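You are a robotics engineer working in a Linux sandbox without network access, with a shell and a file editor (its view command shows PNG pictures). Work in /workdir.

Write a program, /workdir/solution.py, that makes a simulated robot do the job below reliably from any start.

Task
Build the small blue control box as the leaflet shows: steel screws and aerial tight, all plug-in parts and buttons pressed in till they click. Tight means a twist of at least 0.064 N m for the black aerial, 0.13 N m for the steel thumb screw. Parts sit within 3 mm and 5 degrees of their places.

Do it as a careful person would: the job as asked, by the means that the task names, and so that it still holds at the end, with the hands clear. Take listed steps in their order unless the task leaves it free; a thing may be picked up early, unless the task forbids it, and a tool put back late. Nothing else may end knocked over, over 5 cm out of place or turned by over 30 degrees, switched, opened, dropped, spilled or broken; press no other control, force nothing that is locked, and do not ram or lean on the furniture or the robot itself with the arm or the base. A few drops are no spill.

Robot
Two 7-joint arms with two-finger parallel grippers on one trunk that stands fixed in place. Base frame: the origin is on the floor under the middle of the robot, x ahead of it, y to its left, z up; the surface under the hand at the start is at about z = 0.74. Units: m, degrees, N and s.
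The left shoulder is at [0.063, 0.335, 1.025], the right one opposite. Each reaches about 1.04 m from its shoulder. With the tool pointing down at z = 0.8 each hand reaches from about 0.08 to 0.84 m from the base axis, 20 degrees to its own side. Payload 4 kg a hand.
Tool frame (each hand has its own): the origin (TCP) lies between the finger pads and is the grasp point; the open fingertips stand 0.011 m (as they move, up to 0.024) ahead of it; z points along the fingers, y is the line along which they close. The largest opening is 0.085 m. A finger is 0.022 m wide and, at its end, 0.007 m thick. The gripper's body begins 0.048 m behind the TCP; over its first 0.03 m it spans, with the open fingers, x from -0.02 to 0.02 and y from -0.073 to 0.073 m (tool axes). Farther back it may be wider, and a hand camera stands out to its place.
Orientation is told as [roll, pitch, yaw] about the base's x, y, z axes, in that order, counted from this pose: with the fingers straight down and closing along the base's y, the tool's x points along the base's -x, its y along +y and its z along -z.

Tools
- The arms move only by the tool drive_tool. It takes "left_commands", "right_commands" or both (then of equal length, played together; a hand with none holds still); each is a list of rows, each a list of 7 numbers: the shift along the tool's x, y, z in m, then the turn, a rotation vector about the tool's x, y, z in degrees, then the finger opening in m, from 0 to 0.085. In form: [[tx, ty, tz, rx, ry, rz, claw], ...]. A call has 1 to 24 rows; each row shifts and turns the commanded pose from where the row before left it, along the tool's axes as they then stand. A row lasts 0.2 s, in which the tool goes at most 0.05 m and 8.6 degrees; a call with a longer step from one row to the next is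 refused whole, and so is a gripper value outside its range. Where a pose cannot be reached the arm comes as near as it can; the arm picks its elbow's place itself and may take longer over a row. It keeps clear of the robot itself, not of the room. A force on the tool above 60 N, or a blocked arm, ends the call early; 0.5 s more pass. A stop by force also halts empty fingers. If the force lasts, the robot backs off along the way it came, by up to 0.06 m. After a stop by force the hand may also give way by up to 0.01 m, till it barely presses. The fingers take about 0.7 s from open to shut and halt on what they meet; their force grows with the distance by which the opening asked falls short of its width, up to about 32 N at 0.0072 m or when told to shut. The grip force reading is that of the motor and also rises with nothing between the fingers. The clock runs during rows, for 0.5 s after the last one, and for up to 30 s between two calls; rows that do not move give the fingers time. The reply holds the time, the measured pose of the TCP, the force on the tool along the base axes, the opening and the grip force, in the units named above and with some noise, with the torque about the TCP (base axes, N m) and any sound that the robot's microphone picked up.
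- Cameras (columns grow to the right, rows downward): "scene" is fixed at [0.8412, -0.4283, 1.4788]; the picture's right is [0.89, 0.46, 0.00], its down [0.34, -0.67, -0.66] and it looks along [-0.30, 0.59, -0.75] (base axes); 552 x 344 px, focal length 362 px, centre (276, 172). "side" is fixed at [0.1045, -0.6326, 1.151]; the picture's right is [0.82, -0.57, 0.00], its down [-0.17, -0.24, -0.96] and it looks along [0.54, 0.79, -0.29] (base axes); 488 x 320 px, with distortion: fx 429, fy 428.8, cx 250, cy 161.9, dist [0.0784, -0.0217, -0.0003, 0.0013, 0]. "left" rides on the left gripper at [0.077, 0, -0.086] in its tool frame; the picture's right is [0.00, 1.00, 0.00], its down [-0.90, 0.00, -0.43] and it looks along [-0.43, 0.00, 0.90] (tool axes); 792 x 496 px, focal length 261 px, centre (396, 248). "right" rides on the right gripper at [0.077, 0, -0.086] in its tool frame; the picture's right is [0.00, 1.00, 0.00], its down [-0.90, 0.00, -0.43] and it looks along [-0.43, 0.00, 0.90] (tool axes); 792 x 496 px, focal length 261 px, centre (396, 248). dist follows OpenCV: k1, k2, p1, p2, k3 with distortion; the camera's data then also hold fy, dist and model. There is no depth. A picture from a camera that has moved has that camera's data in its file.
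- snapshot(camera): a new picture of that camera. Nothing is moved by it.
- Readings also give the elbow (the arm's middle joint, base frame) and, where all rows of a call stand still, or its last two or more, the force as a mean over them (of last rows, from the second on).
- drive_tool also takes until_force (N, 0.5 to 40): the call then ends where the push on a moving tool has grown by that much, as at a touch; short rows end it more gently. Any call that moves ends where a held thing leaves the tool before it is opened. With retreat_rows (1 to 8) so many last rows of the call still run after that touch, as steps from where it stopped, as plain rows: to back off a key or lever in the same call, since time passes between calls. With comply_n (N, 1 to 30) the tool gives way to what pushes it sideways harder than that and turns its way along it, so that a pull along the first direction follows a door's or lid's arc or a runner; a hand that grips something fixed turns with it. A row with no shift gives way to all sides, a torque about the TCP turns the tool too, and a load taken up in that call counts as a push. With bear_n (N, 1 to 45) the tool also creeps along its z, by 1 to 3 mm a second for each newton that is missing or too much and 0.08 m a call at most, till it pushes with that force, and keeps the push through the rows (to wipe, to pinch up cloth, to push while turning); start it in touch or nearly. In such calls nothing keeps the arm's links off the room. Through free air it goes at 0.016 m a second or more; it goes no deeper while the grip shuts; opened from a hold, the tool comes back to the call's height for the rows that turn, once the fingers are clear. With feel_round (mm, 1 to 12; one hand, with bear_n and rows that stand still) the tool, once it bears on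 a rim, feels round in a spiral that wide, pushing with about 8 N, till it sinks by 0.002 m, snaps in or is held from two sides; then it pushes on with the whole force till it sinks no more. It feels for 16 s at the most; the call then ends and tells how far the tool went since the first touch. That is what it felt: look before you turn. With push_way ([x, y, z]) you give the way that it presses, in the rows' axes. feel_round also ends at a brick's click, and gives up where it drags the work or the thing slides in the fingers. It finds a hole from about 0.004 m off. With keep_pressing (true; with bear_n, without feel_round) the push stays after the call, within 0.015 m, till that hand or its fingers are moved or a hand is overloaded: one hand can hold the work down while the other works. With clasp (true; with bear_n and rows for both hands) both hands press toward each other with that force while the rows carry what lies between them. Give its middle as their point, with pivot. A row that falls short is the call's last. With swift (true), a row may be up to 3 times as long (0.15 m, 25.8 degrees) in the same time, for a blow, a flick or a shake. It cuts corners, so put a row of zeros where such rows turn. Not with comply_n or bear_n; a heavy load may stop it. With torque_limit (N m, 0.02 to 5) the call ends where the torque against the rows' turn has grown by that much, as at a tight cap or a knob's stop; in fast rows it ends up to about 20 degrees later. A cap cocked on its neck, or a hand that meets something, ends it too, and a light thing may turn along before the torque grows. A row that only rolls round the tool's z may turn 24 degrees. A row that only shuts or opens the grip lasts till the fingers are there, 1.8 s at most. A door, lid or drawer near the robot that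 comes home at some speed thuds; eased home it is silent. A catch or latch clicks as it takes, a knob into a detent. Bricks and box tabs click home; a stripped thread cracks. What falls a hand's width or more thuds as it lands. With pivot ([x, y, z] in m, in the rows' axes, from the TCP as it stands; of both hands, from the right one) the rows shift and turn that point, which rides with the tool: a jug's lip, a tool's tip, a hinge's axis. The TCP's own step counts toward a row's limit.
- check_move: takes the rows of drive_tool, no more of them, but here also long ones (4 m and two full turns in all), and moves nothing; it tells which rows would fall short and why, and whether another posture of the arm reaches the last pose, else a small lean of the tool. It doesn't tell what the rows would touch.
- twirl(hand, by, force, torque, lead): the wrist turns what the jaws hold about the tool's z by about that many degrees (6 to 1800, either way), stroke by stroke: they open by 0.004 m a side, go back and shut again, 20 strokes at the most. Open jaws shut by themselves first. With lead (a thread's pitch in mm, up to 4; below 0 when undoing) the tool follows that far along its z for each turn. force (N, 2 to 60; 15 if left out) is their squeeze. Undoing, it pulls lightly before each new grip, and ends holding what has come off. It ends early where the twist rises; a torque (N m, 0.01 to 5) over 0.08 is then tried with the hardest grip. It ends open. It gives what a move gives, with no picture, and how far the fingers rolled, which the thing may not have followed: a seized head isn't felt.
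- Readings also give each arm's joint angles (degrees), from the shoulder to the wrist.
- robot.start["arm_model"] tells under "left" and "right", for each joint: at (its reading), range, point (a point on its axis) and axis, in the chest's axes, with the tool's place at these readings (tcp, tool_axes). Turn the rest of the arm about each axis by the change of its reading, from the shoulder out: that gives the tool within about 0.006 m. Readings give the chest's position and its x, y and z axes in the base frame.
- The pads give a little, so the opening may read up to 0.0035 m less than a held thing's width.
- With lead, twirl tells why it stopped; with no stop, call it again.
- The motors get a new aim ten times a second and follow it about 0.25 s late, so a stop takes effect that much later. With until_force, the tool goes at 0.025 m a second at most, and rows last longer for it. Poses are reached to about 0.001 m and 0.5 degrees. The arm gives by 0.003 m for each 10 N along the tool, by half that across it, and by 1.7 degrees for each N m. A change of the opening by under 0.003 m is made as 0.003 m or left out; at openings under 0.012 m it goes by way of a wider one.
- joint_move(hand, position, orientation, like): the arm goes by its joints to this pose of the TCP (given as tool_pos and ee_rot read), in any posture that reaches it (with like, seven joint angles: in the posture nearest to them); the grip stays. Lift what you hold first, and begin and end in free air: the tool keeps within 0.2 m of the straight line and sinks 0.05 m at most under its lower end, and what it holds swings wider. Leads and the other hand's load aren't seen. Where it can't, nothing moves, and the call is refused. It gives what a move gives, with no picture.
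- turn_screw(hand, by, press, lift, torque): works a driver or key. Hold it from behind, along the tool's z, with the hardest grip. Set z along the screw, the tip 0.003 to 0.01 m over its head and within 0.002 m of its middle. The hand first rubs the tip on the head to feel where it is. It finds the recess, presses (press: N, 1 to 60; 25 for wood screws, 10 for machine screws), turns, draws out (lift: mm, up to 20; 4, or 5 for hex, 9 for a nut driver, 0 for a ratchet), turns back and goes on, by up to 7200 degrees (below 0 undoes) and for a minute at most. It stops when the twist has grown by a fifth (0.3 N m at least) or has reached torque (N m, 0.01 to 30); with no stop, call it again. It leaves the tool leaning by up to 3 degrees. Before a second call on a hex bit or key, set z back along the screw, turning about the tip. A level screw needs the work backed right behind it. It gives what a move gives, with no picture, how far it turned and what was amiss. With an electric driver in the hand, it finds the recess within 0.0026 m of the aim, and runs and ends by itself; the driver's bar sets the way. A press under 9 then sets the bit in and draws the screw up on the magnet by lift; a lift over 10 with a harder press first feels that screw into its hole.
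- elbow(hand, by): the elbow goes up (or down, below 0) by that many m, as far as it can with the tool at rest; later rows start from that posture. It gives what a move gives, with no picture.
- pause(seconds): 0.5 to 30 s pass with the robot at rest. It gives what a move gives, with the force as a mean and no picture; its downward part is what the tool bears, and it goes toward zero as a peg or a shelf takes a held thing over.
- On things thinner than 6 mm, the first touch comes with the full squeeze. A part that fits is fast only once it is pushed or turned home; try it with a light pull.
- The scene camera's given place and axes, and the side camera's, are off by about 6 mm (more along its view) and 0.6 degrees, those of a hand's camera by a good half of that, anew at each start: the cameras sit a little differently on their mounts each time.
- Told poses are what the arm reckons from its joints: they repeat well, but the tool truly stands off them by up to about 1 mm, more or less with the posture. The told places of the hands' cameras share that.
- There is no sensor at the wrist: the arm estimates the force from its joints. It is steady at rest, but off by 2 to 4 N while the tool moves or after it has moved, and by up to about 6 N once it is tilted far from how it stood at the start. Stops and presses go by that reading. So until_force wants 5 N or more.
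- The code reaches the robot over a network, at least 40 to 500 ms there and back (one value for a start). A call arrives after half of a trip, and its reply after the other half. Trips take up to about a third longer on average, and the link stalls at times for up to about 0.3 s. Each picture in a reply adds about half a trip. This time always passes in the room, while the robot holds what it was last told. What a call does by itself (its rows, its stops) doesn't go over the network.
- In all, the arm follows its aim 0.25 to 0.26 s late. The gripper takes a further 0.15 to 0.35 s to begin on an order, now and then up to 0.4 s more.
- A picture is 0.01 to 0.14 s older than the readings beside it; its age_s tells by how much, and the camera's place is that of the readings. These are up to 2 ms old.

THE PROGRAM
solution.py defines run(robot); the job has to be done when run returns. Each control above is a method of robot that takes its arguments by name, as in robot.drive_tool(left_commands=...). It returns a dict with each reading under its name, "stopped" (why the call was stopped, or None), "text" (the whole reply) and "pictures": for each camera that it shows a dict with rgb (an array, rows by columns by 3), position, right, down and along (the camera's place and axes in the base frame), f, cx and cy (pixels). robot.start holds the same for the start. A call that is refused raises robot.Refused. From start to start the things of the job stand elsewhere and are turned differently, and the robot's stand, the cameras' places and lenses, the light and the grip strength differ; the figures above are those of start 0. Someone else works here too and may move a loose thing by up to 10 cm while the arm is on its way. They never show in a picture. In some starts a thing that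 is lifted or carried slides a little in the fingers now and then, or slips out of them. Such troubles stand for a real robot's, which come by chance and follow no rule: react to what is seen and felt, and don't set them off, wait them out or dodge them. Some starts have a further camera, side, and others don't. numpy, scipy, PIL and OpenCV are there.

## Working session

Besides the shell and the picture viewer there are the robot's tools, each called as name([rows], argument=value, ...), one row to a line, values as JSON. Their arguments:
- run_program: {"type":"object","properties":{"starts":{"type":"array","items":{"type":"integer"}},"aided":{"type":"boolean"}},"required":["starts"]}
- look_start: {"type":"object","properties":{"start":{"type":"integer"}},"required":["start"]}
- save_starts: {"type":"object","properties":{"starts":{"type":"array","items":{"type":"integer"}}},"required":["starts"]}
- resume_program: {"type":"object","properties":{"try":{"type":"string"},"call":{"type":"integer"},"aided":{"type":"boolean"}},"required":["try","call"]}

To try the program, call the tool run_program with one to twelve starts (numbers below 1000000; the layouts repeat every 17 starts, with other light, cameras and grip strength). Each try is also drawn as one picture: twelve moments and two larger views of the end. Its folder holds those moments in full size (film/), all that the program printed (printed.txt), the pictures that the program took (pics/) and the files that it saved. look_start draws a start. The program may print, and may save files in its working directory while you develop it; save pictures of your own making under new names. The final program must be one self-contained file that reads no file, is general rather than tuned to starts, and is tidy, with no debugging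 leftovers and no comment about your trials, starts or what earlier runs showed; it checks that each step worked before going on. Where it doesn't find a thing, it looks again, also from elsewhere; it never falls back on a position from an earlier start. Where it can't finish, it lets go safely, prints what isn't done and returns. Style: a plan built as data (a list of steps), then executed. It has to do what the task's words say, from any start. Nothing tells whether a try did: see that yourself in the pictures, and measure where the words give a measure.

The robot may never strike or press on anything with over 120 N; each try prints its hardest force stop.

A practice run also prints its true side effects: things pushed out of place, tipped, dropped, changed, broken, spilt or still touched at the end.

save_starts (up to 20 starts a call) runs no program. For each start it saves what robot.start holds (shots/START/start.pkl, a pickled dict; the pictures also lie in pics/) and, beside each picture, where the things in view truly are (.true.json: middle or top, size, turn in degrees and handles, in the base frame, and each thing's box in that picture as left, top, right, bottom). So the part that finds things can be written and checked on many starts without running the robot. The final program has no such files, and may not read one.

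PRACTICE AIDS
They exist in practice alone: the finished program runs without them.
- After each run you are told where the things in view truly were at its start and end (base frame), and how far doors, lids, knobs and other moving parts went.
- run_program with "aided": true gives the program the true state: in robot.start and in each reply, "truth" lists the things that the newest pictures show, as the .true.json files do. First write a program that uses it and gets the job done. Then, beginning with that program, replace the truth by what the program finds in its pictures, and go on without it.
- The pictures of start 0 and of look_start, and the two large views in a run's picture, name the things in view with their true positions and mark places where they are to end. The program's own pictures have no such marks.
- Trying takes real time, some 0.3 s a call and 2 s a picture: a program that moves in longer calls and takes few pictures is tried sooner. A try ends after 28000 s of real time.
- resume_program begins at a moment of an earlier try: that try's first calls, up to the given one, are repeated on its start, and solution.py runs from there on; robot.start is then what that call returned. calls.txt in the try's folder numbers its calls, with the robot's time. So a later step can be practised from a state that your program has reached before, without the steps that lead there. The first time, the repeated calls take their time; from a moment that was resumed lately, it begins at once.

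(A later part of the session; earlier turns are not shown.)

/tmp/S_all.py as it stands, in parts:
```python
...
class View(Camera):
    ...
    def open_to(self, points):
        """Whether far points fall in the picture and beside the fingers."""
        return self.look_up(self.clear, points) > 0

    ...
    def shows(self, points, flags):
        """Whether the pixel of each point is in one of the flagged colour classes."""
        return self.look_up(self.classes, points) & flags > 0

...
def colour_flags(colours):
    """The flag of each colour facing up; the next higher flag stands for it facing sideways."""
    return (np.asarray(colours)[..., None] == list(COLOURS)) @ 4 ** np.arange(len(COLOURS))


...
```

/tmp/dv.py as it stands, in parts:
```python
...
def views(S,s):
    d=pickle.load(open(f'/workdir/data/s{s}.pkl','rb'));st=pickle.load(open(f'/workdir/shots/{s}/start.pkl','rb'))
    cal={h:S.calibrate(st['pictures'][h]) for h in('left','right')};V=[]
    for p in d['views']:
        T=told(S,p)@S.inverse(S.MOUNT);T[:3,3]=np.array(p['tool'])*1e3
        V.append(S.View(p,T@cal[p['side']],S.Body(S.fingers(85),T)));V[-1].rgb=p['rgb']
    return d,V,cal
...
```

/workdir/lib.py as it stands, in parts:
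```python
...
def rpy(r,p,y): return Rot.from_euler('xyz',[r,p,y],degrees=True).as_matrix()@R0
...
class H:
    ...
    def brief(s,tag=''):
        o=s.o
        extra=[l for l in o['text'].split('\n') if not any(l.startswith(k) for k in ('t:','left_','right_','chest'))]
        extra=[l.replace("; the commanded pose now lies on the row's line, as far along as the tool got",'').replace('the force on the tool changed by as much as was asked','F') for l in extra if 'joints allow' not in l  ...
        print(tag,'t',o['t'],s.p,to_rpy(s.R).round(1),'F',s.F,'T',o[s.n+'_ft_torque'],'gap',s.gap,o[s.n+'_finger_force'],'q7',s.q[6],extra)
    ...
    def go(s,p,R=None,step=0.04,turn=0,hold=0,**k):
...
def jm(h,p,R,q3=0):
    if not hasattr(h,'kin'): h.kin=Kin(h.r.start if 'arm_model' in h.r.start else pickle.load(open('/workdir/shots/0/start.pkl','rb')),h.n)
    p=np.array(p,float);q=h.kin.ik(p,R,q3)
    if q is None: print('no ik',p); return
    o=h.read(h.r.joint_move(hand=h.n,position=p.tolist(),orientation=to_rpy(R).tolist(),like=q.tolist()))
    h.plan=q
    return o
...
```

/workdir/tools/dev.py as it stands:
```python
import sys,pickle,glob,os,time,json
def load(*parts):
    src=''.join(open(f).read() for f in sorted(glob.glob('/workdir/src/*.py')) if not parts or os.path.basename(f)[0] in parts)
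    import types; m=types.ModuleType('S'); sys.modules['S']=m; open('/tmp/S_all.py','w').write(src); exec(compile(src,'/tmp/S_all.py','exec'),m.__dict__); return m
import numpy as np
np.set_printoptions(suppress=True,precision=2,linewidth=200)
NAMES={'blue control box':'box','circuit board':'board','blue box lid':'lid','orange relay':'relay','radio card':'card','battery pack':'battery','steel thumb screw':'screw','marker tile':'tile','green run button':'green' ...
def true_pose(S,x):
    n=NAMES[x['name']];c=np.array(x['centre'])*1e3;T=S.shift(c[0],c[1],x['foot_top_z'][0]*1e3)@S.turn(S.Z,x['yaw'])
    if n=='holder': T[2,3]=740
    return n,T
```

```bash
cd /workdir && for r in 008 010 011 012 015; do echo "== $r"; cut -c1-260 runs/${r}_start0/printed.txt | head -14; done
```

```text
== 008
at t 22.3 [0.4385 0.2543 0.7709] [  0.1  -0.1 138. ] F [ 0.1  0.8 -0.5] T [-0.05, -0.08, 0.14] gap 0.0261 0.1 q7 29.6 []
grip t 23.6 [0.4385 0.2542 0.7709] [ -0.4   0.1 138. ] F [-0.2  0.7 -0.2] T [-0.06, -0.03, -0.05] gap 0.02 31.8 q7 29.2 []
lift t 25.1 [0.4396 0.2556 0.8712] [  0.3   0.1 138. ] F [-0.3  0.3 -1.3] T [0.02, -0.02, -0.17] gap 0.02 32.0 q7 30.2 []
above t 36.4 [0.5941 0.0465 0.7954] [  0.    0.  -88.5] F [-0.3  0.9 -0.8] T [-0.06, -0.13, 0.0] gap 0.02 31.4 q7 -117.9 []
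seat z 0.7839325591842248
touch t 40.4 [0.5943 0.0458 0.7829] [ -0.1   0.1 -88.5] F [-0.9  0.   2.8] T [0.22, 0.06, 0.12] gap 0.02 31.8 q7 -117.9 []
bear10 t 42.1 [0.5945 0.0458 0.7827] [ -0.3   0.1 -88.5] F [-3.3  1.5 10.7] T [0.26, 0.28, 0.13] gap 0.02 31.8 q7 -117.8 []
bear20 t 43.8 [0.5946 0.0458 0.7827] [ -0.2   0.  -88.4] F [-7.   3.5 20. ] T [0.3, 0.31, 0.15] gap 0.02 31.7 q7 -117.8 []
open t 45.9 [0.5945 0.0458 0.7827] [ -0.2   0.1 -88.4] F [-1.  -0.5 -0.7] T [0.16, -0.05, -0.01] gap 0.0281 0.1 q7 -117.8 []
at t 53.0 [0.4078 0.0142 0.7766] [  -0.1   -0.1 -116.9] F [ 0.2 -0.5 -1.1] T [0.08, 0.1, 0.01] gap 0.0307 0.0 q7 -104.0 []
grip t 54.5 [0.4079 0.0141 0.7769] [   0.    -0.1 -116.9] F [ 0.1 -0.5 -0.8] T [0.11, 0.06, 0.01] gap 0.022 31.8 q7 -104.0 []
lift t 56.0 [0.4066 0.0128 0.8704] [  -0.2    0.1 -116.9] F [ 1.5  0.9 -0.8] T [-0.13, 0.07, -0.1] gap 0.022 31.5 q7 -104.3 []
above t 61.3 [0.5891 0.0181 0.8036] [  0.2   0.2 -88.4] F [ 0.5  1.  -0.9] T [0.01, 0.06, 0.05] gap 0.022 31.9 q7 -122.2 []
seat z 0.7908447299369523
== 010
at t 138.5 [ 0.6393 -0.1317  0.7749] [  0.    0.1 -90.9] F [ 0.6 -0.5 -0.6] T [-0.04, 0.0, 0.06] gap 0.0484 0.0 q7 69.7 []
grip t 140.3 [ 0.6393 -0.1316  0.7753] [  0.    0.1 -90.9] F [ 0.5  0.  -0.8] T [-0.14, -0.03, 0.09] gap 0.038 31.6 q7 69.7 []
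lift t 141.8 [ 0.6398 -0.1316  0.8702] [  0.1   0.1 -91. ] F [ 0.3 -0.5 -0.9] T [-0.01, -0.08, 0.05] gap 0.038 31.8 q7 69.5 []
above t 146.7 [0.6171 0.0637 0.8254] [  0.    0.2 -88.5] F [ 0.4 -1.3 -1.4] T [0.18, 0.05, 0.18] gap 0.038 31.8 q7 55.7 []
seat z 0.8124926255457097
touch t 150.9 [0.6178 0.0638 0.8135] [  0.    0.  -88.4] F [ 0.3 -2.1  2.8] T [0.18, 0.18, 0.12] gap 0.038 31.8 q7 55.6 []
bear10 t 152.7 [0.6179 0.0638 0.8135] [  0.   -0.1 -88.4] F [-2.2 -3.7  8.9] T [0.08, 0.23, 0.16] gap 0.038 31.4 q7 55.6 []
bear20 t 154.4 [0.618  0.0639 0.8134] [  0.1   0.  -88.3] F [-3.5 -5.2 19.1] T [0.0, 0.56, 0.18] gap 0.038 32.4 q7 55.7 []
open t 156.4 [0.6179 0.0638 0.8134] [  0.1  -0.1 -88.4] F [ 0.8 -1.  -0.7] T [0.27, -0.04, 0.12] gap 0.0461 0.0 q7 55.6 []
[('blue control box', [0.6, 0.059, 0.762], -88.0, 0, [0.74, 0.784]), ('blue box lid', [0.6, 0.059, 0.794], -88.0, 0, [0.778, 0.81]), ('steel thumb screw', [0.522, 0.33, 0.752], -149.0, 0, [0.74, 0.765]), ('steel thumb screw', [0.633, 0.369, 0.752], 15.0, 0, [0
at t 167.2 [0.5221 0.3299 0.779 ] [ -0.2  -0.1 -88.1] F [ 1.5 -0.1 -1.6] T [0.21, 0.23, -0.05] gap 0.0299 0.1 q7 -89.4 []
grip t 168.5 [0.5219 0.3298 0.779 ] [ -0.2  -0.1 -88.1] F [ 1.3 -0.2 -1.4] T [0.2, 0.24, -0.04] gap 0.018 32.1 q7 -89.4 []
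lift t 170.0 [0.522  0.3299 0.8702] [  0.2   0.1 -88.6] F [ 0.4  0.4 -1.7] T [0.06, 0.09, -0.04] gap 0.018 31.6 q7 -90.4 []
above t 176.3 [ 0.6457 -0.0081  0.8288] [ -0.1   0.1 -88.3] F [ 0.7  1.3 -1.9] T [-0.07, 0.01, -0.1] gap 0.0177 32.1 q7 -121.0 []
== 011
twirl t 360.0 [ 0.6457 -0.01    0.8178] [-0.8  0.3 64.9] F [ 1.7  0.1 -0.2] T [0.14, 0.22, -0.09] gap 0.0275 0.1 q7 78.2 ['fingers rolled: 11.0', 'strokes: 2', 'stopped: the twist at the wrist rose to the torque asked for']
[('blue control box', [0.6, 0.057, 0.762], -89.0, 0, [0.74, 0.784]), ('steel thumb screw', [0.646, -0.011, 0.79], -177.0, 0, [0.778, 0.803]), ('steel thumb screw', [0.633, 0.369, 0.752], 15.0, 0, [0.74, 0.765]), ('control box leaflet', [0.888, 0.062, 0.873], -
t: 360.0
left_tool_pos: [0.6457, -0.01, 0.8178]
left_ee_rot: [-0.8, 0.3, 64.9]
left_force: [1.7, 0.1, -0.2]
left_mean force: [1.74, 0.07, -0.28]
left_ft_torque: [0.14, 0.22, -0.09]
left_finger_gap: 0.0275
left_finger_force: 0.1
left_joint angles: [24.3, 63.6, -17.6, 44.5, 16.2, 72.8, 78.2]
left_elbow: [0.405, 0.181, 1.214]
right_tool_pos: [0.4501, -0.2498, 0.9502]
right_ee_rot: [-0.1, 0.1, -90.0]
== 012
{'name': 'steel thumb screw', 'centre': [0.646, -0.01, 0.79], 'size': [0.018, 0.018, 0.025], 'yaw': -149.0, 'tilt': 0, 'foot_top_z': [0.778, 0.803]}
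[('blue cont', [0.6, 0.058, 0.762], -88.0), ('steel thu', [0.646, -0.01, 0.79], -149.0)]
twirl0.05 t 360.1 [ 0.646  -0.0104  0.818 ] [-0.8  0.7 90.4] F [ 1.1  0.5 -0.3] T [0.13, 0.2, -0.04] gap 0.0275 0.1 q7 54.4 ['fingers rolled: 2.0', 'strokes: 2', 'stopped: the twist at the wrist rose to the torque asked for']
[('blue cont', [0.6, 0.058, 0.762], -88.0), ('steel thu', [0.646, -0.01, 0.79], -152.0)]
twirl0.1 t 372.2 [ 0.646  -0.0102  0.8181] [-0.9  0.7 76.6] F [0.1 0.2 0.3] T [0.13, 0.08, 0.04] gap 0.0275 0.1 q7 67.4 ['fingers rolled: 2.0', 'strokes: 2', 'stopped: the twist at the wrist rose to the torque asked for']
[('blue cont', [0.6, 0.058, 0.762], -88.0), ('steel thu', [0.646, -0.01, 0.79], -166.0)]
twirl0.14 t 384.5 [ 0.646  -0.01    0.8181] [-0.9  0.7 70.8] F [ 0.8  0.6 -1.4] T [0.0, 0.06, -0.01] gap 0.0275 0.0 q7 72.8 ['fingers rolled: 2.0', 'strokes: 2', 'stopped: the twist at the wrist rose to the torque asked for']
[('blue cont', [0.6, 0.058, 0.762], -88.0), ('steel thu', [0.646, -0.01, 0.79], -173.0)]
twirl0.18 t 396.6 [ 0.6458 -0.01    0.8182] [-0.8  0.8 63.7] F [ 1.   0.2 -0.4] T [0.03, 0.19, -0.02] gap 0.0275 0.2 q7 79.5 ['fingers rolled: 2.0', 'strokes: 2', 'stopped: the twist at the wrist rose to the torque asked for']
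[('blue cont', [0.6, 0.058, 0.762], -89.0), ('steel thu', [0.646, -0.01, 0.79], -178.0)]
twirl0.22 t 408.6 [ 0.6459 -0.0096  0.8185] [-0.7  0.8 57.8] F [ 0.6  0.1 -1.8] T [0.08, 0.07, -0.08] gap 0.0275 0.0 q7 85.1 ['fingers rolled: 2.0', 'strokes: 2', 'stopped: the twist at the wrist rose to the torque asked for']
[('blue cont', [0.6, 0.058, 0.762], -89.0), ('steel thu', [0.645, -0.011, 0.79], 176.0)]
twirl0.3 t 426.1 [ 0.6416 -0.0116  0.8191] [-1.1  0.3 -1.9] F [ 0.2  0.9 -1.6] T [0.05, 0.08, -0.04] gap 0.0275 0.1 q7 140.6 ['fingers rolled: 120.0', 'strokes: 2']
[('blue cont', [0.595, 0.061, 0.762], -97.0), ('steel thu', [0.63, -0.013, 0.79], 164.0)]
== 015
[ 0.      0.5736 -0.8192]
pre t 588.6 [0.5931 0.0067 0.8876] [ -0.3 -34.9  90.4] F [ 0.5 -2.2 -0.5] T [-0.03, -0.15, 0.05] gap 0.0 22.9 q7 -79.7 []
touch t 592.4 [0.5928 0.0066 0.8141] [  0.2 -35.1  89.6] F [ 0.4 -2.6  0. ] T [0.05, -0.09, 0.14] gap 0.0 22.9 q7 -72.8 ['stopped in row 9 (right hand): F']
press t 594.3 [0.593  0.0069 0.8141] [ -0.1 -34.8  90.3] F [-0.7 -3.   5.1] T [0.04, -0.01, 0.2] gap 0.0 21.7 q7 -72.8 []
[('blue cont', [0.6, 0.058, 0.762], -89.0), ('black aer', [0.635, 0.118, 0.829], -79.0)] rel [10.0]
twirl0.06 t 605.8 [0.6353 0.1179 0.8259] [ -0.9  -0.1 167.5] F [ 0.8  1.1 -0.7] T [-0.12, 0.13, -0.03] gap 0.022 0.1 q7 -9.5 ['fingers rolled: 2.0', 'strokes: 2', 'stopped: the twist at the wrist rose to the torque asked for']
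[('blue cont', [0.6, 0.058, 0.762], -89.0), ('black aer', [0.635, 0.118, 0.829], -82.0)] rel [7.0]
twirl0.09 t 617.6 [0.6346 0.118  0.8263] [ -1.2  -0.1 162.3] F [ 0.7  0.2 -0.1] T [0.07, 0.09, -0.07] gap 0.022 0.0 q7 -5.2 ['fingers rolled: 2.0', 'strokes: 2', 'stopped: the twist at the wrist rose to the torque asked for']
[('blue cont', [0.6, 0.058, 0.762], -89.0), ('black aer', [0.635, 0.118, 0.829], -88.0)] rel [1.0]
twirl0.12 t 629.4 [0.6341 0.1187 0.8283] [ -0.4  -0.1 154.1] F [-0.2  0.8 -1.3] T [-0.06, -0.04, 0.05] gap 0.0197 0.0 q7 2.5 ['fingers rolled: 2.0', 'strokes: 2', 'stopped: the twist at the wrist rose to the torque asked for']
[('blue cont', [0.6, 0.058, 0.762], -89.0), ('black aer', [0.635, 0.118, 0.829], -93.0)] rel [-4.0]
twirl0.15 t 641.2 [0.634  0.1189 0.8289] [ -0.5   0.  147.2] F [ 0.2  0.4 -1.2] T [0.11, 0.15, -0.07] gap 0.0197 0.1 q7 8.5 ['fingers rolled: 2.0', 'strokes: 2', 'stopped: the twist at the wrist rose to the torque asked for']
[('blue cont', [0.6, 0.058, 0.762], -89.0), ('black aer', [0.635, 0.118, 0.829], -93.0)] rel [-4.0]
twirl0.18 t 653.9 [0.6342 0.1196 0.8292] [ -0.4   0.1 127. ] F [ 1.4  0.1 -0.3] T [0.12, 0.35, -0.03] gap 0.0197 0.1 q7 26.2 ['fingers rolled: 17.0', 'strokes: 2', 'stopped: the twist at the wrist rose to the torque asked for']
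```

```bash
cd /workdir && cat > /tmp/t.py <<'E'
import sys; sys.path.insert(0,'/workdir/tools')
from dv import *
S=load('a','b','c','d','e')
for s in (13,18,19,20,21,22,23,24,25):
    d,V,cal=views(S,s);fl=S.colour_flags('mat');o=[]
    for v in V[1:3]+V[4:6]:
        m=(v.open_to(S.GRID)&v.shows(S.GRID,fl))[50:130];o.append(np.median(S.GRID[0,m.shape[1]-1-np.argmax(m[:,::-1],1),1]))
    t={x['name']:x for x in d['truth']}
    print(s,o,'pinion',t['brass pinion']['centre'][:2],'max y',max((x['centre'][1],x['name'],x['yaw']) for x in d['truth']),'elbow',d['start']['left_elbow'])
    if s==23: cv2.imwrite('view/a.png',np.hstack([V[2].rgb[:,:500,::-1],cv2.resize(pickle.load(open('shots/23/start.pkl','rb'))['pictures']['scene']['rgb'][:,:,::-1],(796,496))]))
E
python3 /tmp/t.py
```

```text
13 [np.float64(396.0), np.float64(396.0), np.float64(354.0), np.float64(278.0)] pinion [0.525, -0.345] max y (0.321, 'steel thumb screw', 162.0) elbow [0.2442, 0.0741, 1.303]
18 [np.float64(396.0), np.float64(396.0), np.float64(352.0), np.float64(330.0)] pinion [0.525, -0.345] max y (0.343, 'battery pack', -57.0) elbow [0.1952, 0.3921, 1.4189]
19 [np.float64(496.0), np.float64(496.0), np.float64(348.0), np.float64(338.0)] pinion [0.575, -0.245] max y (0.471, 'steel thumb screw', -127.0) elbow [0.2781, 0.296, 1.3832]
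20 [np.float64(396.0), np.float64(396.0), np.float64(340.0), np.float64(328.0)] pinion [0.525, -0.345] max y (0.368, 'steel thumb screw', 24.0) elbow [0.172, 0.3459, 1.43]
21 [np.float64(496.0), np.float64(496.0), np.float64(348.0), np.float64(334.0)] pinion [0.625, -0.245] max y (0.442, 'battery pack', -31.0) elbow [0.206, 0.3591, 1.4181]
22 [np.float64(396.0), np.float64(396.0), np.float64(356.0), np.float64(338.0)] pinion [0.575, -0.345] max y (0.293, 'steel thumb screw', 84.0) elbow [0.2241, 0.373, 1.4099]
23 [np.float64(396.0), np.float64(396.0), np.float64(354.0), np.float64(320.0)] pinion [0.525, -0.345] max y (0.357, 'circuit board', -91.0) elbow [0.1721, 0.3389, 1.43]
24 [np.float64(396.0), np.float64(396.0), np.float64(356.0), np.float64(332.0)] pinion [0.525, -0.345] max y (0.279, 'radio card', -100.0) elbow [0.192, 0.3441, 1.4241]
25 [np.float64(396.0), np.float64(396.0), np.float64(340.0), np.float64(320.0)] pinion [0.525, -0.345] max y (0.355, 'orange relay', 21.0) elbow [0.2031, 0.361, 1.419]
```

View /workdir/view/a.png

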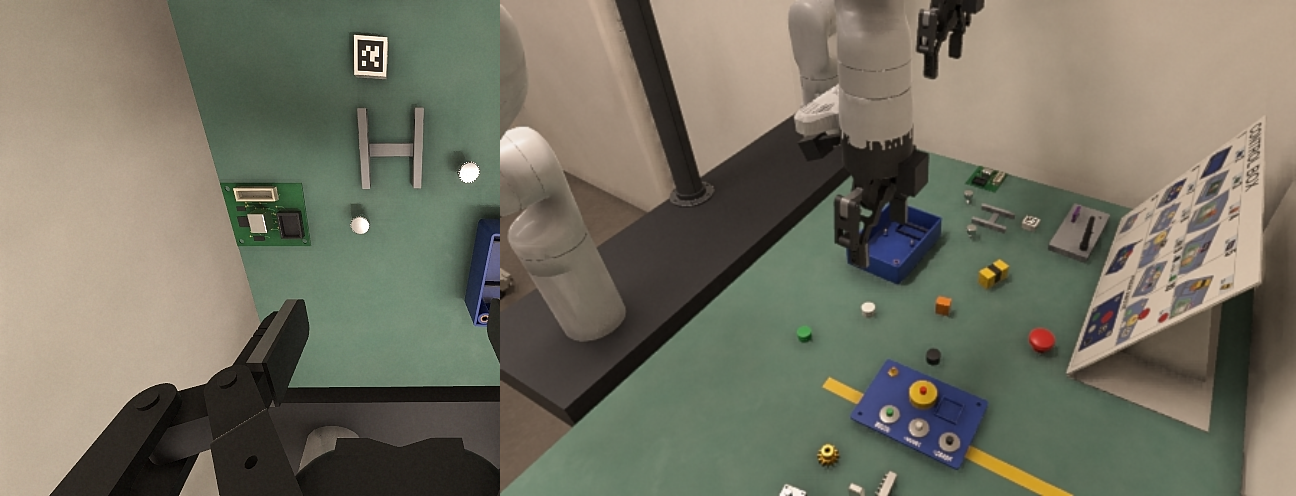

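```bash
cd /workdir && grep -n -i "blocked\|stopped" runs/01[0-6]_start0/printed.txt | cut -c1-250 | grep -v "twist at\|: F'" | head; python3 - <<'E'
import pickle,glob,json
import numpy as np
for s in range(57):
    d=pickle.load(open(f'/workdir/shots/{s}/start.pkl','rb'));pin=None
    for f in glob.glob(f'/workdir/shots/{s}/pics/*.true.json')+glob.glob(f'/workdir/shots/{s}/*.true.json'):
        t=json.load(open(f)); t=t['things'] if isinstance(t,dict) else t
        for x in t:
            if x['name']=='brass pinion': pin=x['centre']
    print((s,pin and pin[:2],d['left_elbow'][1]),end=' ') if s<17 or d['left_elbow'][1]>.37 else 0
E
```

```text
runs/012_start0/printed.txt:15:twirl0.4 t 451.1 [ 0.6366 -0.0152  0.8165] [-0.6  1.1 58.5] F [ 0.6  0.4 -0.7] T [0.03, 0.16, 0.09] gap 0.0 25.6 q7 83.8 ['fingers rolled: 60.0', 'strokes: 1', 'stopped: the grip shut on nothing']
runs/012_start0/printed.txt:17:twirl0.6 t 453.7 [ 0.6366 -0.0153  0.8165] [-0.6  1.1 58.5] F [ 0.6  0.3 -0.9] T [0.02, 0.18, 0.09] gap 0.0 26.1 q7 83.8 ['fingers rolled: 0.0', 'strokes: 0', 'stopped: the jaws are shut, and hold nothing']
runs/014_start0/printed.txt:3:turn0.05 t 352.6 [ 0.6463 -0.0105  0.818 ] [-1.   0.8 89.2] F [ 0.   0.6 -1.2] T [-0.09, 0.16, 0.0] gap 0.018 31.5 q7 55.5 ['stopped in row 6 (left hand): the torque grew by the amount asked; the commanded pose is now th
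runs/014_start0/printed.txt:5:turn0.1 t 356.1 [ 0.6474 -0.0104  0.8175] [-1.1  0.9 80.7] F [-0.8 -0.1 -1.9] T [0.08, 0.18, -0.04] gap 0.018 31.5 q7 63.6 ['stopped in row 11 (left hand): the torque grew by the amount asked; the commanded pose is now t
runs/014_start0/printed.txt:7:turn0.15 t 360.0 [ 0.6482 -0.0106  0.8175] [-1.3  1.  75. ] F [ 0.  -0.1 -2.3] T [0.3, 0.25, -0.03] gap 0.018 32.1 q7 69.0 ['stopped in row 9 (left hand): the torque grew by the amount asked; the commanded pose is now th
runs/014_start0/printed.txt:9:turn0.2 t 362.0 [ 0.6495 -0.0106  0.8169] [-1.2  1.1 74.6] F [ 0.2  0.2 -2.1] T [0.12, 0.2, -0.11] gap 0.018 31.5 q7 69.5 ['stopped in row 5 (left hand): the torque grew by the amount asked; the commanded pose is now the
runs/014_start0/printed.txt:11:turn0.25 t 363.9 [ 0.6506 -0.0106  0.817 ] [-1.1  1.2 74.6] F [-0.3  0.9 -0.9] T [0.19, 0.23, -0.06] gap 0.018 32.1 q7 69.7 ['stopped in row 5 (left hand): the torque grew by the amount asked; the commanded pose is now 
runs/014_start0/printed.txt:13:turn0.3 t 366.0 [ 0.6508 -0.0106  0.8169] [-1.   1.3 74. ] F [ 0.3  0.9 -1.1] T [0.0, 0.34, -0.15] gap 0.0177 31.7 q7 70.3 ['stopped in row 5 (left hand): the torque grew by the amount asked; the commanded pose is now t
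runs/014_start0/printed.txt:15:turn0.4 t 368.1 [ 0.6516 -0.0107  0.8168] [-1.1  1.4 73.6] F [-0.4  1.2 -1.6] T [-0.03, 0.13, -0.01] gap 0.018 31.9 q7 70.9 ['stopped in row 4 (left hand): the torque grew by the amount asked; the commanded pose is now 
runs/014_start0/printed.txt:17:turn0.5 t 372.2 [ 0.6524 -0.0109  0.8163] [-1.2  1.2 65.6] F [-0.8  1.  -1.1] T [0.11, 0.17, 0.11] gap 0.018 32.2 q7 78.4 ['stopped in row 10 (left hand): the torque grew by the amount asked; the commanded pose is now t
(0, None, 0.241) (1, [0.525, -0.345], 0.3352) (2, None, 0.294) (3, None, 0.393) (4, [0.625, -0.245], 0.3959) (5, [0.575, -0.345], 0.3899) (6, [0.525, -0.345], 0.3371) (7, [0.525, -0.345], 0.2051) (8, None, 0.1943) (9, [0.525, -0.345], 0.369) (10, [0.525, -0.345], 0.2909) (11, None, 0.401) (12, [0.575, -0.245], 0.2402) (13, [0.525, -0.345], 0.0741) (14, None, 0.2211) (15, [0.575, -0.295], 0.2482) (16, [0.525, -0.345], 0.185) (17, [0.525, -0.345], 0.3939) (18, [0.525, -0.345], 0.3921) (22, None, 0.373) (35, [0.525, -0.345], 0.3788) (38, [0.625, -0.245], 0.3869) (42, None, 0.387) (52, [0.525, -0.345], 0.3729) (54, None, 0.4029) (55, [0.625, -0.245], 0.3989) 
```

```bash
cd /workdir && cat > solution.py <<'E'
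import sys; sys.path.insert(0,'/workdir')
from lib import *
def run(robot):
    h=H(robot,'left');h.g=0.0
    for x,z in((.45,.80),(.45,.95),(.6,1.1)):
        R=rpy(0,40,-90) 
        if R[1,2]<0: R=rpy(0,-40,-90)
        jm(h,[x,.33,max(z,.86)],R);h.go([x,.37,z],R,hold=3);h.brief('pre');print(R[:,2],R[:,0])
        h.go([x,.47,z],R,step=.005,until_force=6);h.brief('touch');print('tip y',h.p[1]+R[1,2]*.0238+.011*abs(R[1,0]), h.o['left_elbow'])
        h.go([x,.33,max(z,.86)],R)
E
```

```text
(no output)
```

run_program(starts=[24])

```text
start 24: the program ran to its end; ended at 43 s after 12 calls; force stops 0; side effects: none; picture: runs/020_start24/film.png
truly, at the start (base frame, m): blue control box middle [0.697, 0.054, 0.762], turned 120.0 degrees; circuit board middle [0.422, 0.011, 0.75], turned -171.0 degrees; blue box lid middle [0.639, -0.181, 0.756], turned -68.0 degrees; orange relay middle [0.617, 0.225, 0.753], turned -15.0 degrees; radio card middle [0.72, 0.279, 0.759], turned -100.0 degrees; battery pack middle [0.424, 0.209, 0.754], turned -105.0 degrees; steel thumb screw middle [0.581, -0.04, 0.752], turned -7.0 degrees; steel thumb screw middle [0.434, 0.146, 0.752], turned 171.0 degrees; marker tile middle [0.548, 0.13, 0.747], turned 149.0 degrees; green run button middle [0.499, 0.046, 0.747], turned 104.0 degrees; white home button middle [0.553, 0.035, 0.747], turned -15.0 degrees; black grip button middle [0.446, -0.067, 0.747], turned -166.0 degrees; red stop mushroom middle [0.494, -0.145, 0.754], turned -139.0 degrees; black aerial middle [0.747, 0.191, 0.791], turned -100.0 degrees; board rest middle [0.53, 0.225, 0.746], turned -90.0 degrees; brass pinion middle [0.525, -0.345, 0.75], turned -90.0 degrees
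truly, at the end (base frame, m): blue control box middle [0.697, 0.054, 0.762], turned 120.0 degrees; circuit board middle [0.422, 0.011, 0.75], turned -171.0 degrees; blue box lid middle [0.639, -0.181, 0.756], turned -68.0 degrees; orange relay middle [0.617, 0.225, 0.753], turned -15.0 degrees; radio card middle [0.72, 0.279, 0.759], turned -100.0 degrees; battery pack middle [0.424, 0.209, 0.754], turned -105.0 degrees; steel thumb screw middle [0.581, -0.04, 0.752], turned -7.0 degrees; steel thumb screw middle [0.434, 0.146, 0.752], turned 171.0 degrees; marker tile middle [0.548, 0.13, 0.747], turned 149.0 degrees; green run button middle [0.499, 0.046, 0.747], turned 104.0 degrees; white home button middle [0.553, 0.035, 0.747], turned -15.0 degrees; black grip button middle [0.446, -0.067, 0.747], turned -166.0 degrees; red stop mushroom middle [0.494, -0.145, 0.754], turned -139.0 degrees; black aerial middle [0.747, 0.191, 0.791], turned -100.0 degrees; board rest middle [0.53, 0.225, 0.746], turned -90.0 degrees; small parts holder middle [0.735, 0.248, 0.751], turned -100.0 degrees
pre t 18.0 [0.4499 0.3697 0.7997] [ -0.   39.8 -89.8] F [-3.1  2.3 -1.2] T [-0.04, -0.3, -0.25] gap 0.0 20.9 q7 -148.6 []
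[-0.      0.6428 -0.766 ] [-0.      0.766   0.6428]
touch t 22.2 [0.4497 0.4421 0.8002] [ -0.1  39.8 -90.3] F [-2.9 -1.4 -0.5] T [0.17, -0.13, -0.19] gap 0.0 20.2 q7 -146.8 ['stopped in row 17 (left hand): F']
tip y 0.46582483398484836 [0.3339, 0.2402, 1.3309]
pre t 27.0 [0.4488 0.3695 0.9493] [  0.   40.3 -89.9] F [-2.8  0.7 -1.2] T [0.07, -0.25, -0.28] gap 0.0 20.3 q7 -133.5 []
[-0.      0.6428 -0.766 ] [-0.      0.766   0.6428]
touch t 31.4 [0.4515 0.442  0.9496] [  0.   40.1 -90.1] F [-2.2  1.  -1.3] T [-0.25, -0.14, -0.24] gap 0.0 20.6 q7 -127.5 ['stopped in row 18 (left hand): F']
tip y 0.4657248339848484 [0.2311, 0.2869, 1.407]
pre t 37.5 [0.5996 0.3694 1.1005] [  0.   40.2 -90. ] F [-2.2  1.  -2.8] T [0.2, -0.25, -0.23] gap 0.0 20.6 q7 -104.5 []
[-0.      0.6428 -0.766 ] [-0.      0.766   0.6428]
touch t 41.5 [0.6001 0.4323 1.0993] [ -0.2  39.9 -90.3] F [-3.3 -0.4 -1.8] T [0.21, -0.28, -0.27] gap 0.0 20.5 q7 -100.8 ['stopped in row 16 (left hand): F']
tip y 0.4560248339848484 [0.2918, 0.2889, 1.3729]
```

```bash
cd /workdir && grep -h -n "twirl\|put(\|pick(" runs/01[0-6]_start0/solution.py | cut -c1-260; sed -n 15,30p runs/010_start0/printed.txt | cut -c1-260; sed -n 1,30p runs/013_start0/printed.txt | cut -c1-230 | grep -v "^\[(" | tail -16
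```

```text
10:    pick(R,c,-91.1,38,12,10); put(R,(-4,18),BY,38,50,10,'lid',(10,20))
14:    pick(L,s,BY,18,15,12); put(L,(69,44),BY,18,39+15,8,'screw',(5,),open_=0)
16:        L.read(robot.twirl(hand='left',by=720,force=20,torque=0.18,lead=1.0)); L.brief('twirl')
9:        L.read(robot.twirl(hand='left',by=720,force=20,torque=0.18,lead=0.8)); L.brief('twirl')
11:        L.read(robot.twirl(hand='left',by=120,force=20,torque=tq,lead=0.8)); L.brief(f'twirl{tq}')
11:    pick(L,(.737,.082),-90,26,7,10); put(L,(37,16),BY,26,48+7,8,'tile',(8,12,16,20,24))
12:    pick(L,(.515,-.066),BY,22,4,10); put(L,(-32,-28),BY,22,52+4,10,'green',(8,12,16,20,24))
13:    pick(L,(.495,.0155),BY,38,14,10); put(L,(-4,18),BY,38,62+14,10,'mush',(8,12,16,20,24))
18:    put(L,(-60,36),BY,15,38+12.5+8,12,'aerial',(5,),open_=0)
21:        L.read(robot.twirl(hand='left',by=720,force=15,torque=0.04,lead=0.7)); L.brief('twirl')
25:        L.read(robot.twirl(hand='left',by=40,force=15,torque=tq,lead=0.7)); L.brief(f'twirl{tq}')
20:        L.read(robot.twirl(hand='left',by=40,force=15,torque=tq,lead=0.7)); L.brief(f'twirl{tq}')
21:    pick(L,(.633,.369),BY,18,15,12); put(L,(-69,-44),BY,18,39+15,8,'screw',(5,),open_=0)
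22:    L.read(robot.twirl(hand='left',by=1800,force=15,torque=0.05,lead=0.8)); L.brief('twirl')
23:    L.read(robot.twirl(hand='left',by=1800,force=15,torque=0.05,lead=0.8)); L.brief('twirl')
26:        L.read(robot.twirl(hand='left',by=50,force=15,torque=tq,lead=0.8)); L.brief(f'twirl{tq}')
30:    pick(L,b+Rz(y)@np.array([-.004,.018,0]),y,38,50,10)
seat z 0.8180027252154032
touch t 179.9 [ 0.646  -0.0085  0.8216] [ -0.2   0.1 -88.3] F [ 0.8  0.7 -0.5] T [-0.15, 0.03, 0.1] gap 0.0177 31.8 q7 -120.9 ['stopped in row 13 (left hand): F']
bear5 t 181.7 [ 0.6461 -0.0085  0.8216] [ -0.2   0.1 -88.3] F [-1.2  1.9  4.6] T [-0.12, 0.12, 0.1] gap 0.0177 32.1 q7 -120.9 []
twirl t 229.9 [ 0.6463 -0.0077  0.8204] [-0.2 -0.1 92.1] F [ 0.1 -0.5 -0.1] T [0.18, -0.02, -0.1] gap 0.0275 0.0 q7 51.1 ['fingers rolled: 720.0', 'strokes: 5']
[('blue control box', [0.6, 0.059, 0.762], -88.0, 0, [0.74, 0.784]), ('blue box lid', [0.6, 0.059, 0.794], -88.0, 0, [0.778, 0.81]), ('steel thumb screw', [0.646, -0.008, 0.794], -149.0, 0, [0.781, 0.806]), ('steel thumb screw', [0.633, 0.369, 0.752], 15.0, 0,
twirl t 289.6 [ 0.6463 -0.0078  0.8188] [-1.2  0.1 91.4] F [ 2.3  0.3 -1.5] T [0.12, 0.33, -0.17] gap 0.0275 0.1 q7 52.9 ['fingers rolled: 720.0', 'strokes: 6']
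[('blue control box', [0.6, 0.059, 0.762], -88.0, 0, [0.74, 0.784]), ('blue box lid', [0.601, 0.059, 0.794], -88.0, 0, [0.778, 0.81]), ('steel thumb screw', [0.647, -0.008, 0.792], -150.0, 0, [0.78, 0.805]), ('steel thumb screw', [0.633, 0.369, 0.752], 15.0, 0
twirl t 348.4 [ 0.646  -0.0087  0.8183] [-1.7  0.3 91.5] F [ 1.3 -0.2 -0.2] T [0.16, 0.1, -0.02] gap 0.0275 0.0 q7 53.0 ['fingers rolled: 720.0', 'strokes: 6']
[('blue control box', [0.601, 0.059, 0.762], -89.0, 0, [0.74, 0.784]), ('blue box lid', [0.601, 0.059, 0.794], -89.0, 0, [0.778, 0.81]), ('steel thumb screw', [0.646, -0.009, 0.79], -150.0, 0, [0.778, 0.803]), ('steel thumb screw', [0.633, 0.369, 0.752], 15.0,
grip t 412.8 [ 0.5146 -0.0656  0.7679] [  0.4   0.1 -88.9] F [ 1.1  0.6 -0.9] T [0.04, 0.16, 0.03] gap 0.022 31.5 q7 -131.1 []
lift t 414.3 [ 0.5157 -0.066   0.8704] [ -0.1   0.  -89. ] F [ 0.8  0.6 -1.7] T [0.01, 0.11, -0.07] gap 0.022 31.7 q7 -130.5 []
above t 418.7 [0.5719 0.088  0.8331] [  0.3   0.2 -88.9] F [ 0.7  0.7 -0.7] T [-0.06, 0.17, -0.11] gap 0.022 31.7 q7 -115.3 []
seat z 0.8198447299369523
touch t 423.3 [0.5724 0.0878 0.821 ] [ -0.1  -0.1 -89. ] F [0.3 0.2 0.2] T [0.13, 0.17, 0.12] gap 0.022 31.9 q7 -114.8 ['stopped in row 17 (left hand): F']
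bear8 t 425.0 [0.5725 0.0877 0.8207] [  0.   -0.2 -89. ] F [-1.1  0.3  7.4] T [0.13, 0.22, 0.12] gap 0.022 31.2 q7 -114.7 []
bear12 t 426.7 [0.5722 0.0877 0.8197] [  0.1  -0.1 -89. ] F [-3.4  1.2 11. ] T [0.14, 0.13, 0.09] gap 0.022 31.5 q7 -114.8 ['heard: snap']
bear16 t 428.4 [0.5722 0.0877 0.8197] [  0.2  -0.2 -89. ] F [-4.1  1.8 15.3] T [0.16, 0.21, 0.07] gap 0.022 30.9 q7 -114.7 []
bear20 t 430.1 [0.5722 0.0876 0.8196] [  0.2  -0.2 -89. ] F [-5.7  2.7 20.3] T [0.15, 0.27, 0.09] gap 0.022 32.7 q7 -114.7 []
bear24 t 431.8 [0.5722 0.0876 0.8188] [  0.1  -0.3 -88.9] F [-6.8  3.3 22.5] T [0.06, 0.29, 0.08] gap 0.022 31.2 q7 -114.6 []
open t 433.6 [0.5721 0.0877 0.8188] [  0.2  -0.3 -89. ] F [ 0.2  0.5 -0.5] T [0.0, 0.1, 0.05] gap 0.0304 0.0 q7 -114.6 []
at t 439.8 [0.4952 0.0154 0.7764] [ -0.1  -0.2 -88.8] F [ 0.9 -0.4 -1.1] T [0.14, 0.19, 0.08] gap 0.0484 0.1 q7 -126.2 []
grip t 441.8 [0.495  0.0157 0.7768] [  0.2  -0.1 -88.8] F [ 0.8 -0.7 -1.8] T [0.23, 0.04, -0.04] gap 0.0377 31.8 q7 -126.5 []
lift t 443.3 [0.4952 0.0152 0.8706] [ -0.3   0.  -89.3] F [ 1.6 -0.1 -1.6] T [0.12, 0.31, -0.1] gap 0.0377 32.2 q7 -126.6 []
above t 448.6 [0.618  0.0624 0.8518] [ -0.2  -0.3 -88.8] F [ 0.8  1.  -1.2] T [0.04, 0.13, 0.03] gap 0.0377 32.0 q7 -116.0 []
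seat z 0.8384926255457096
```

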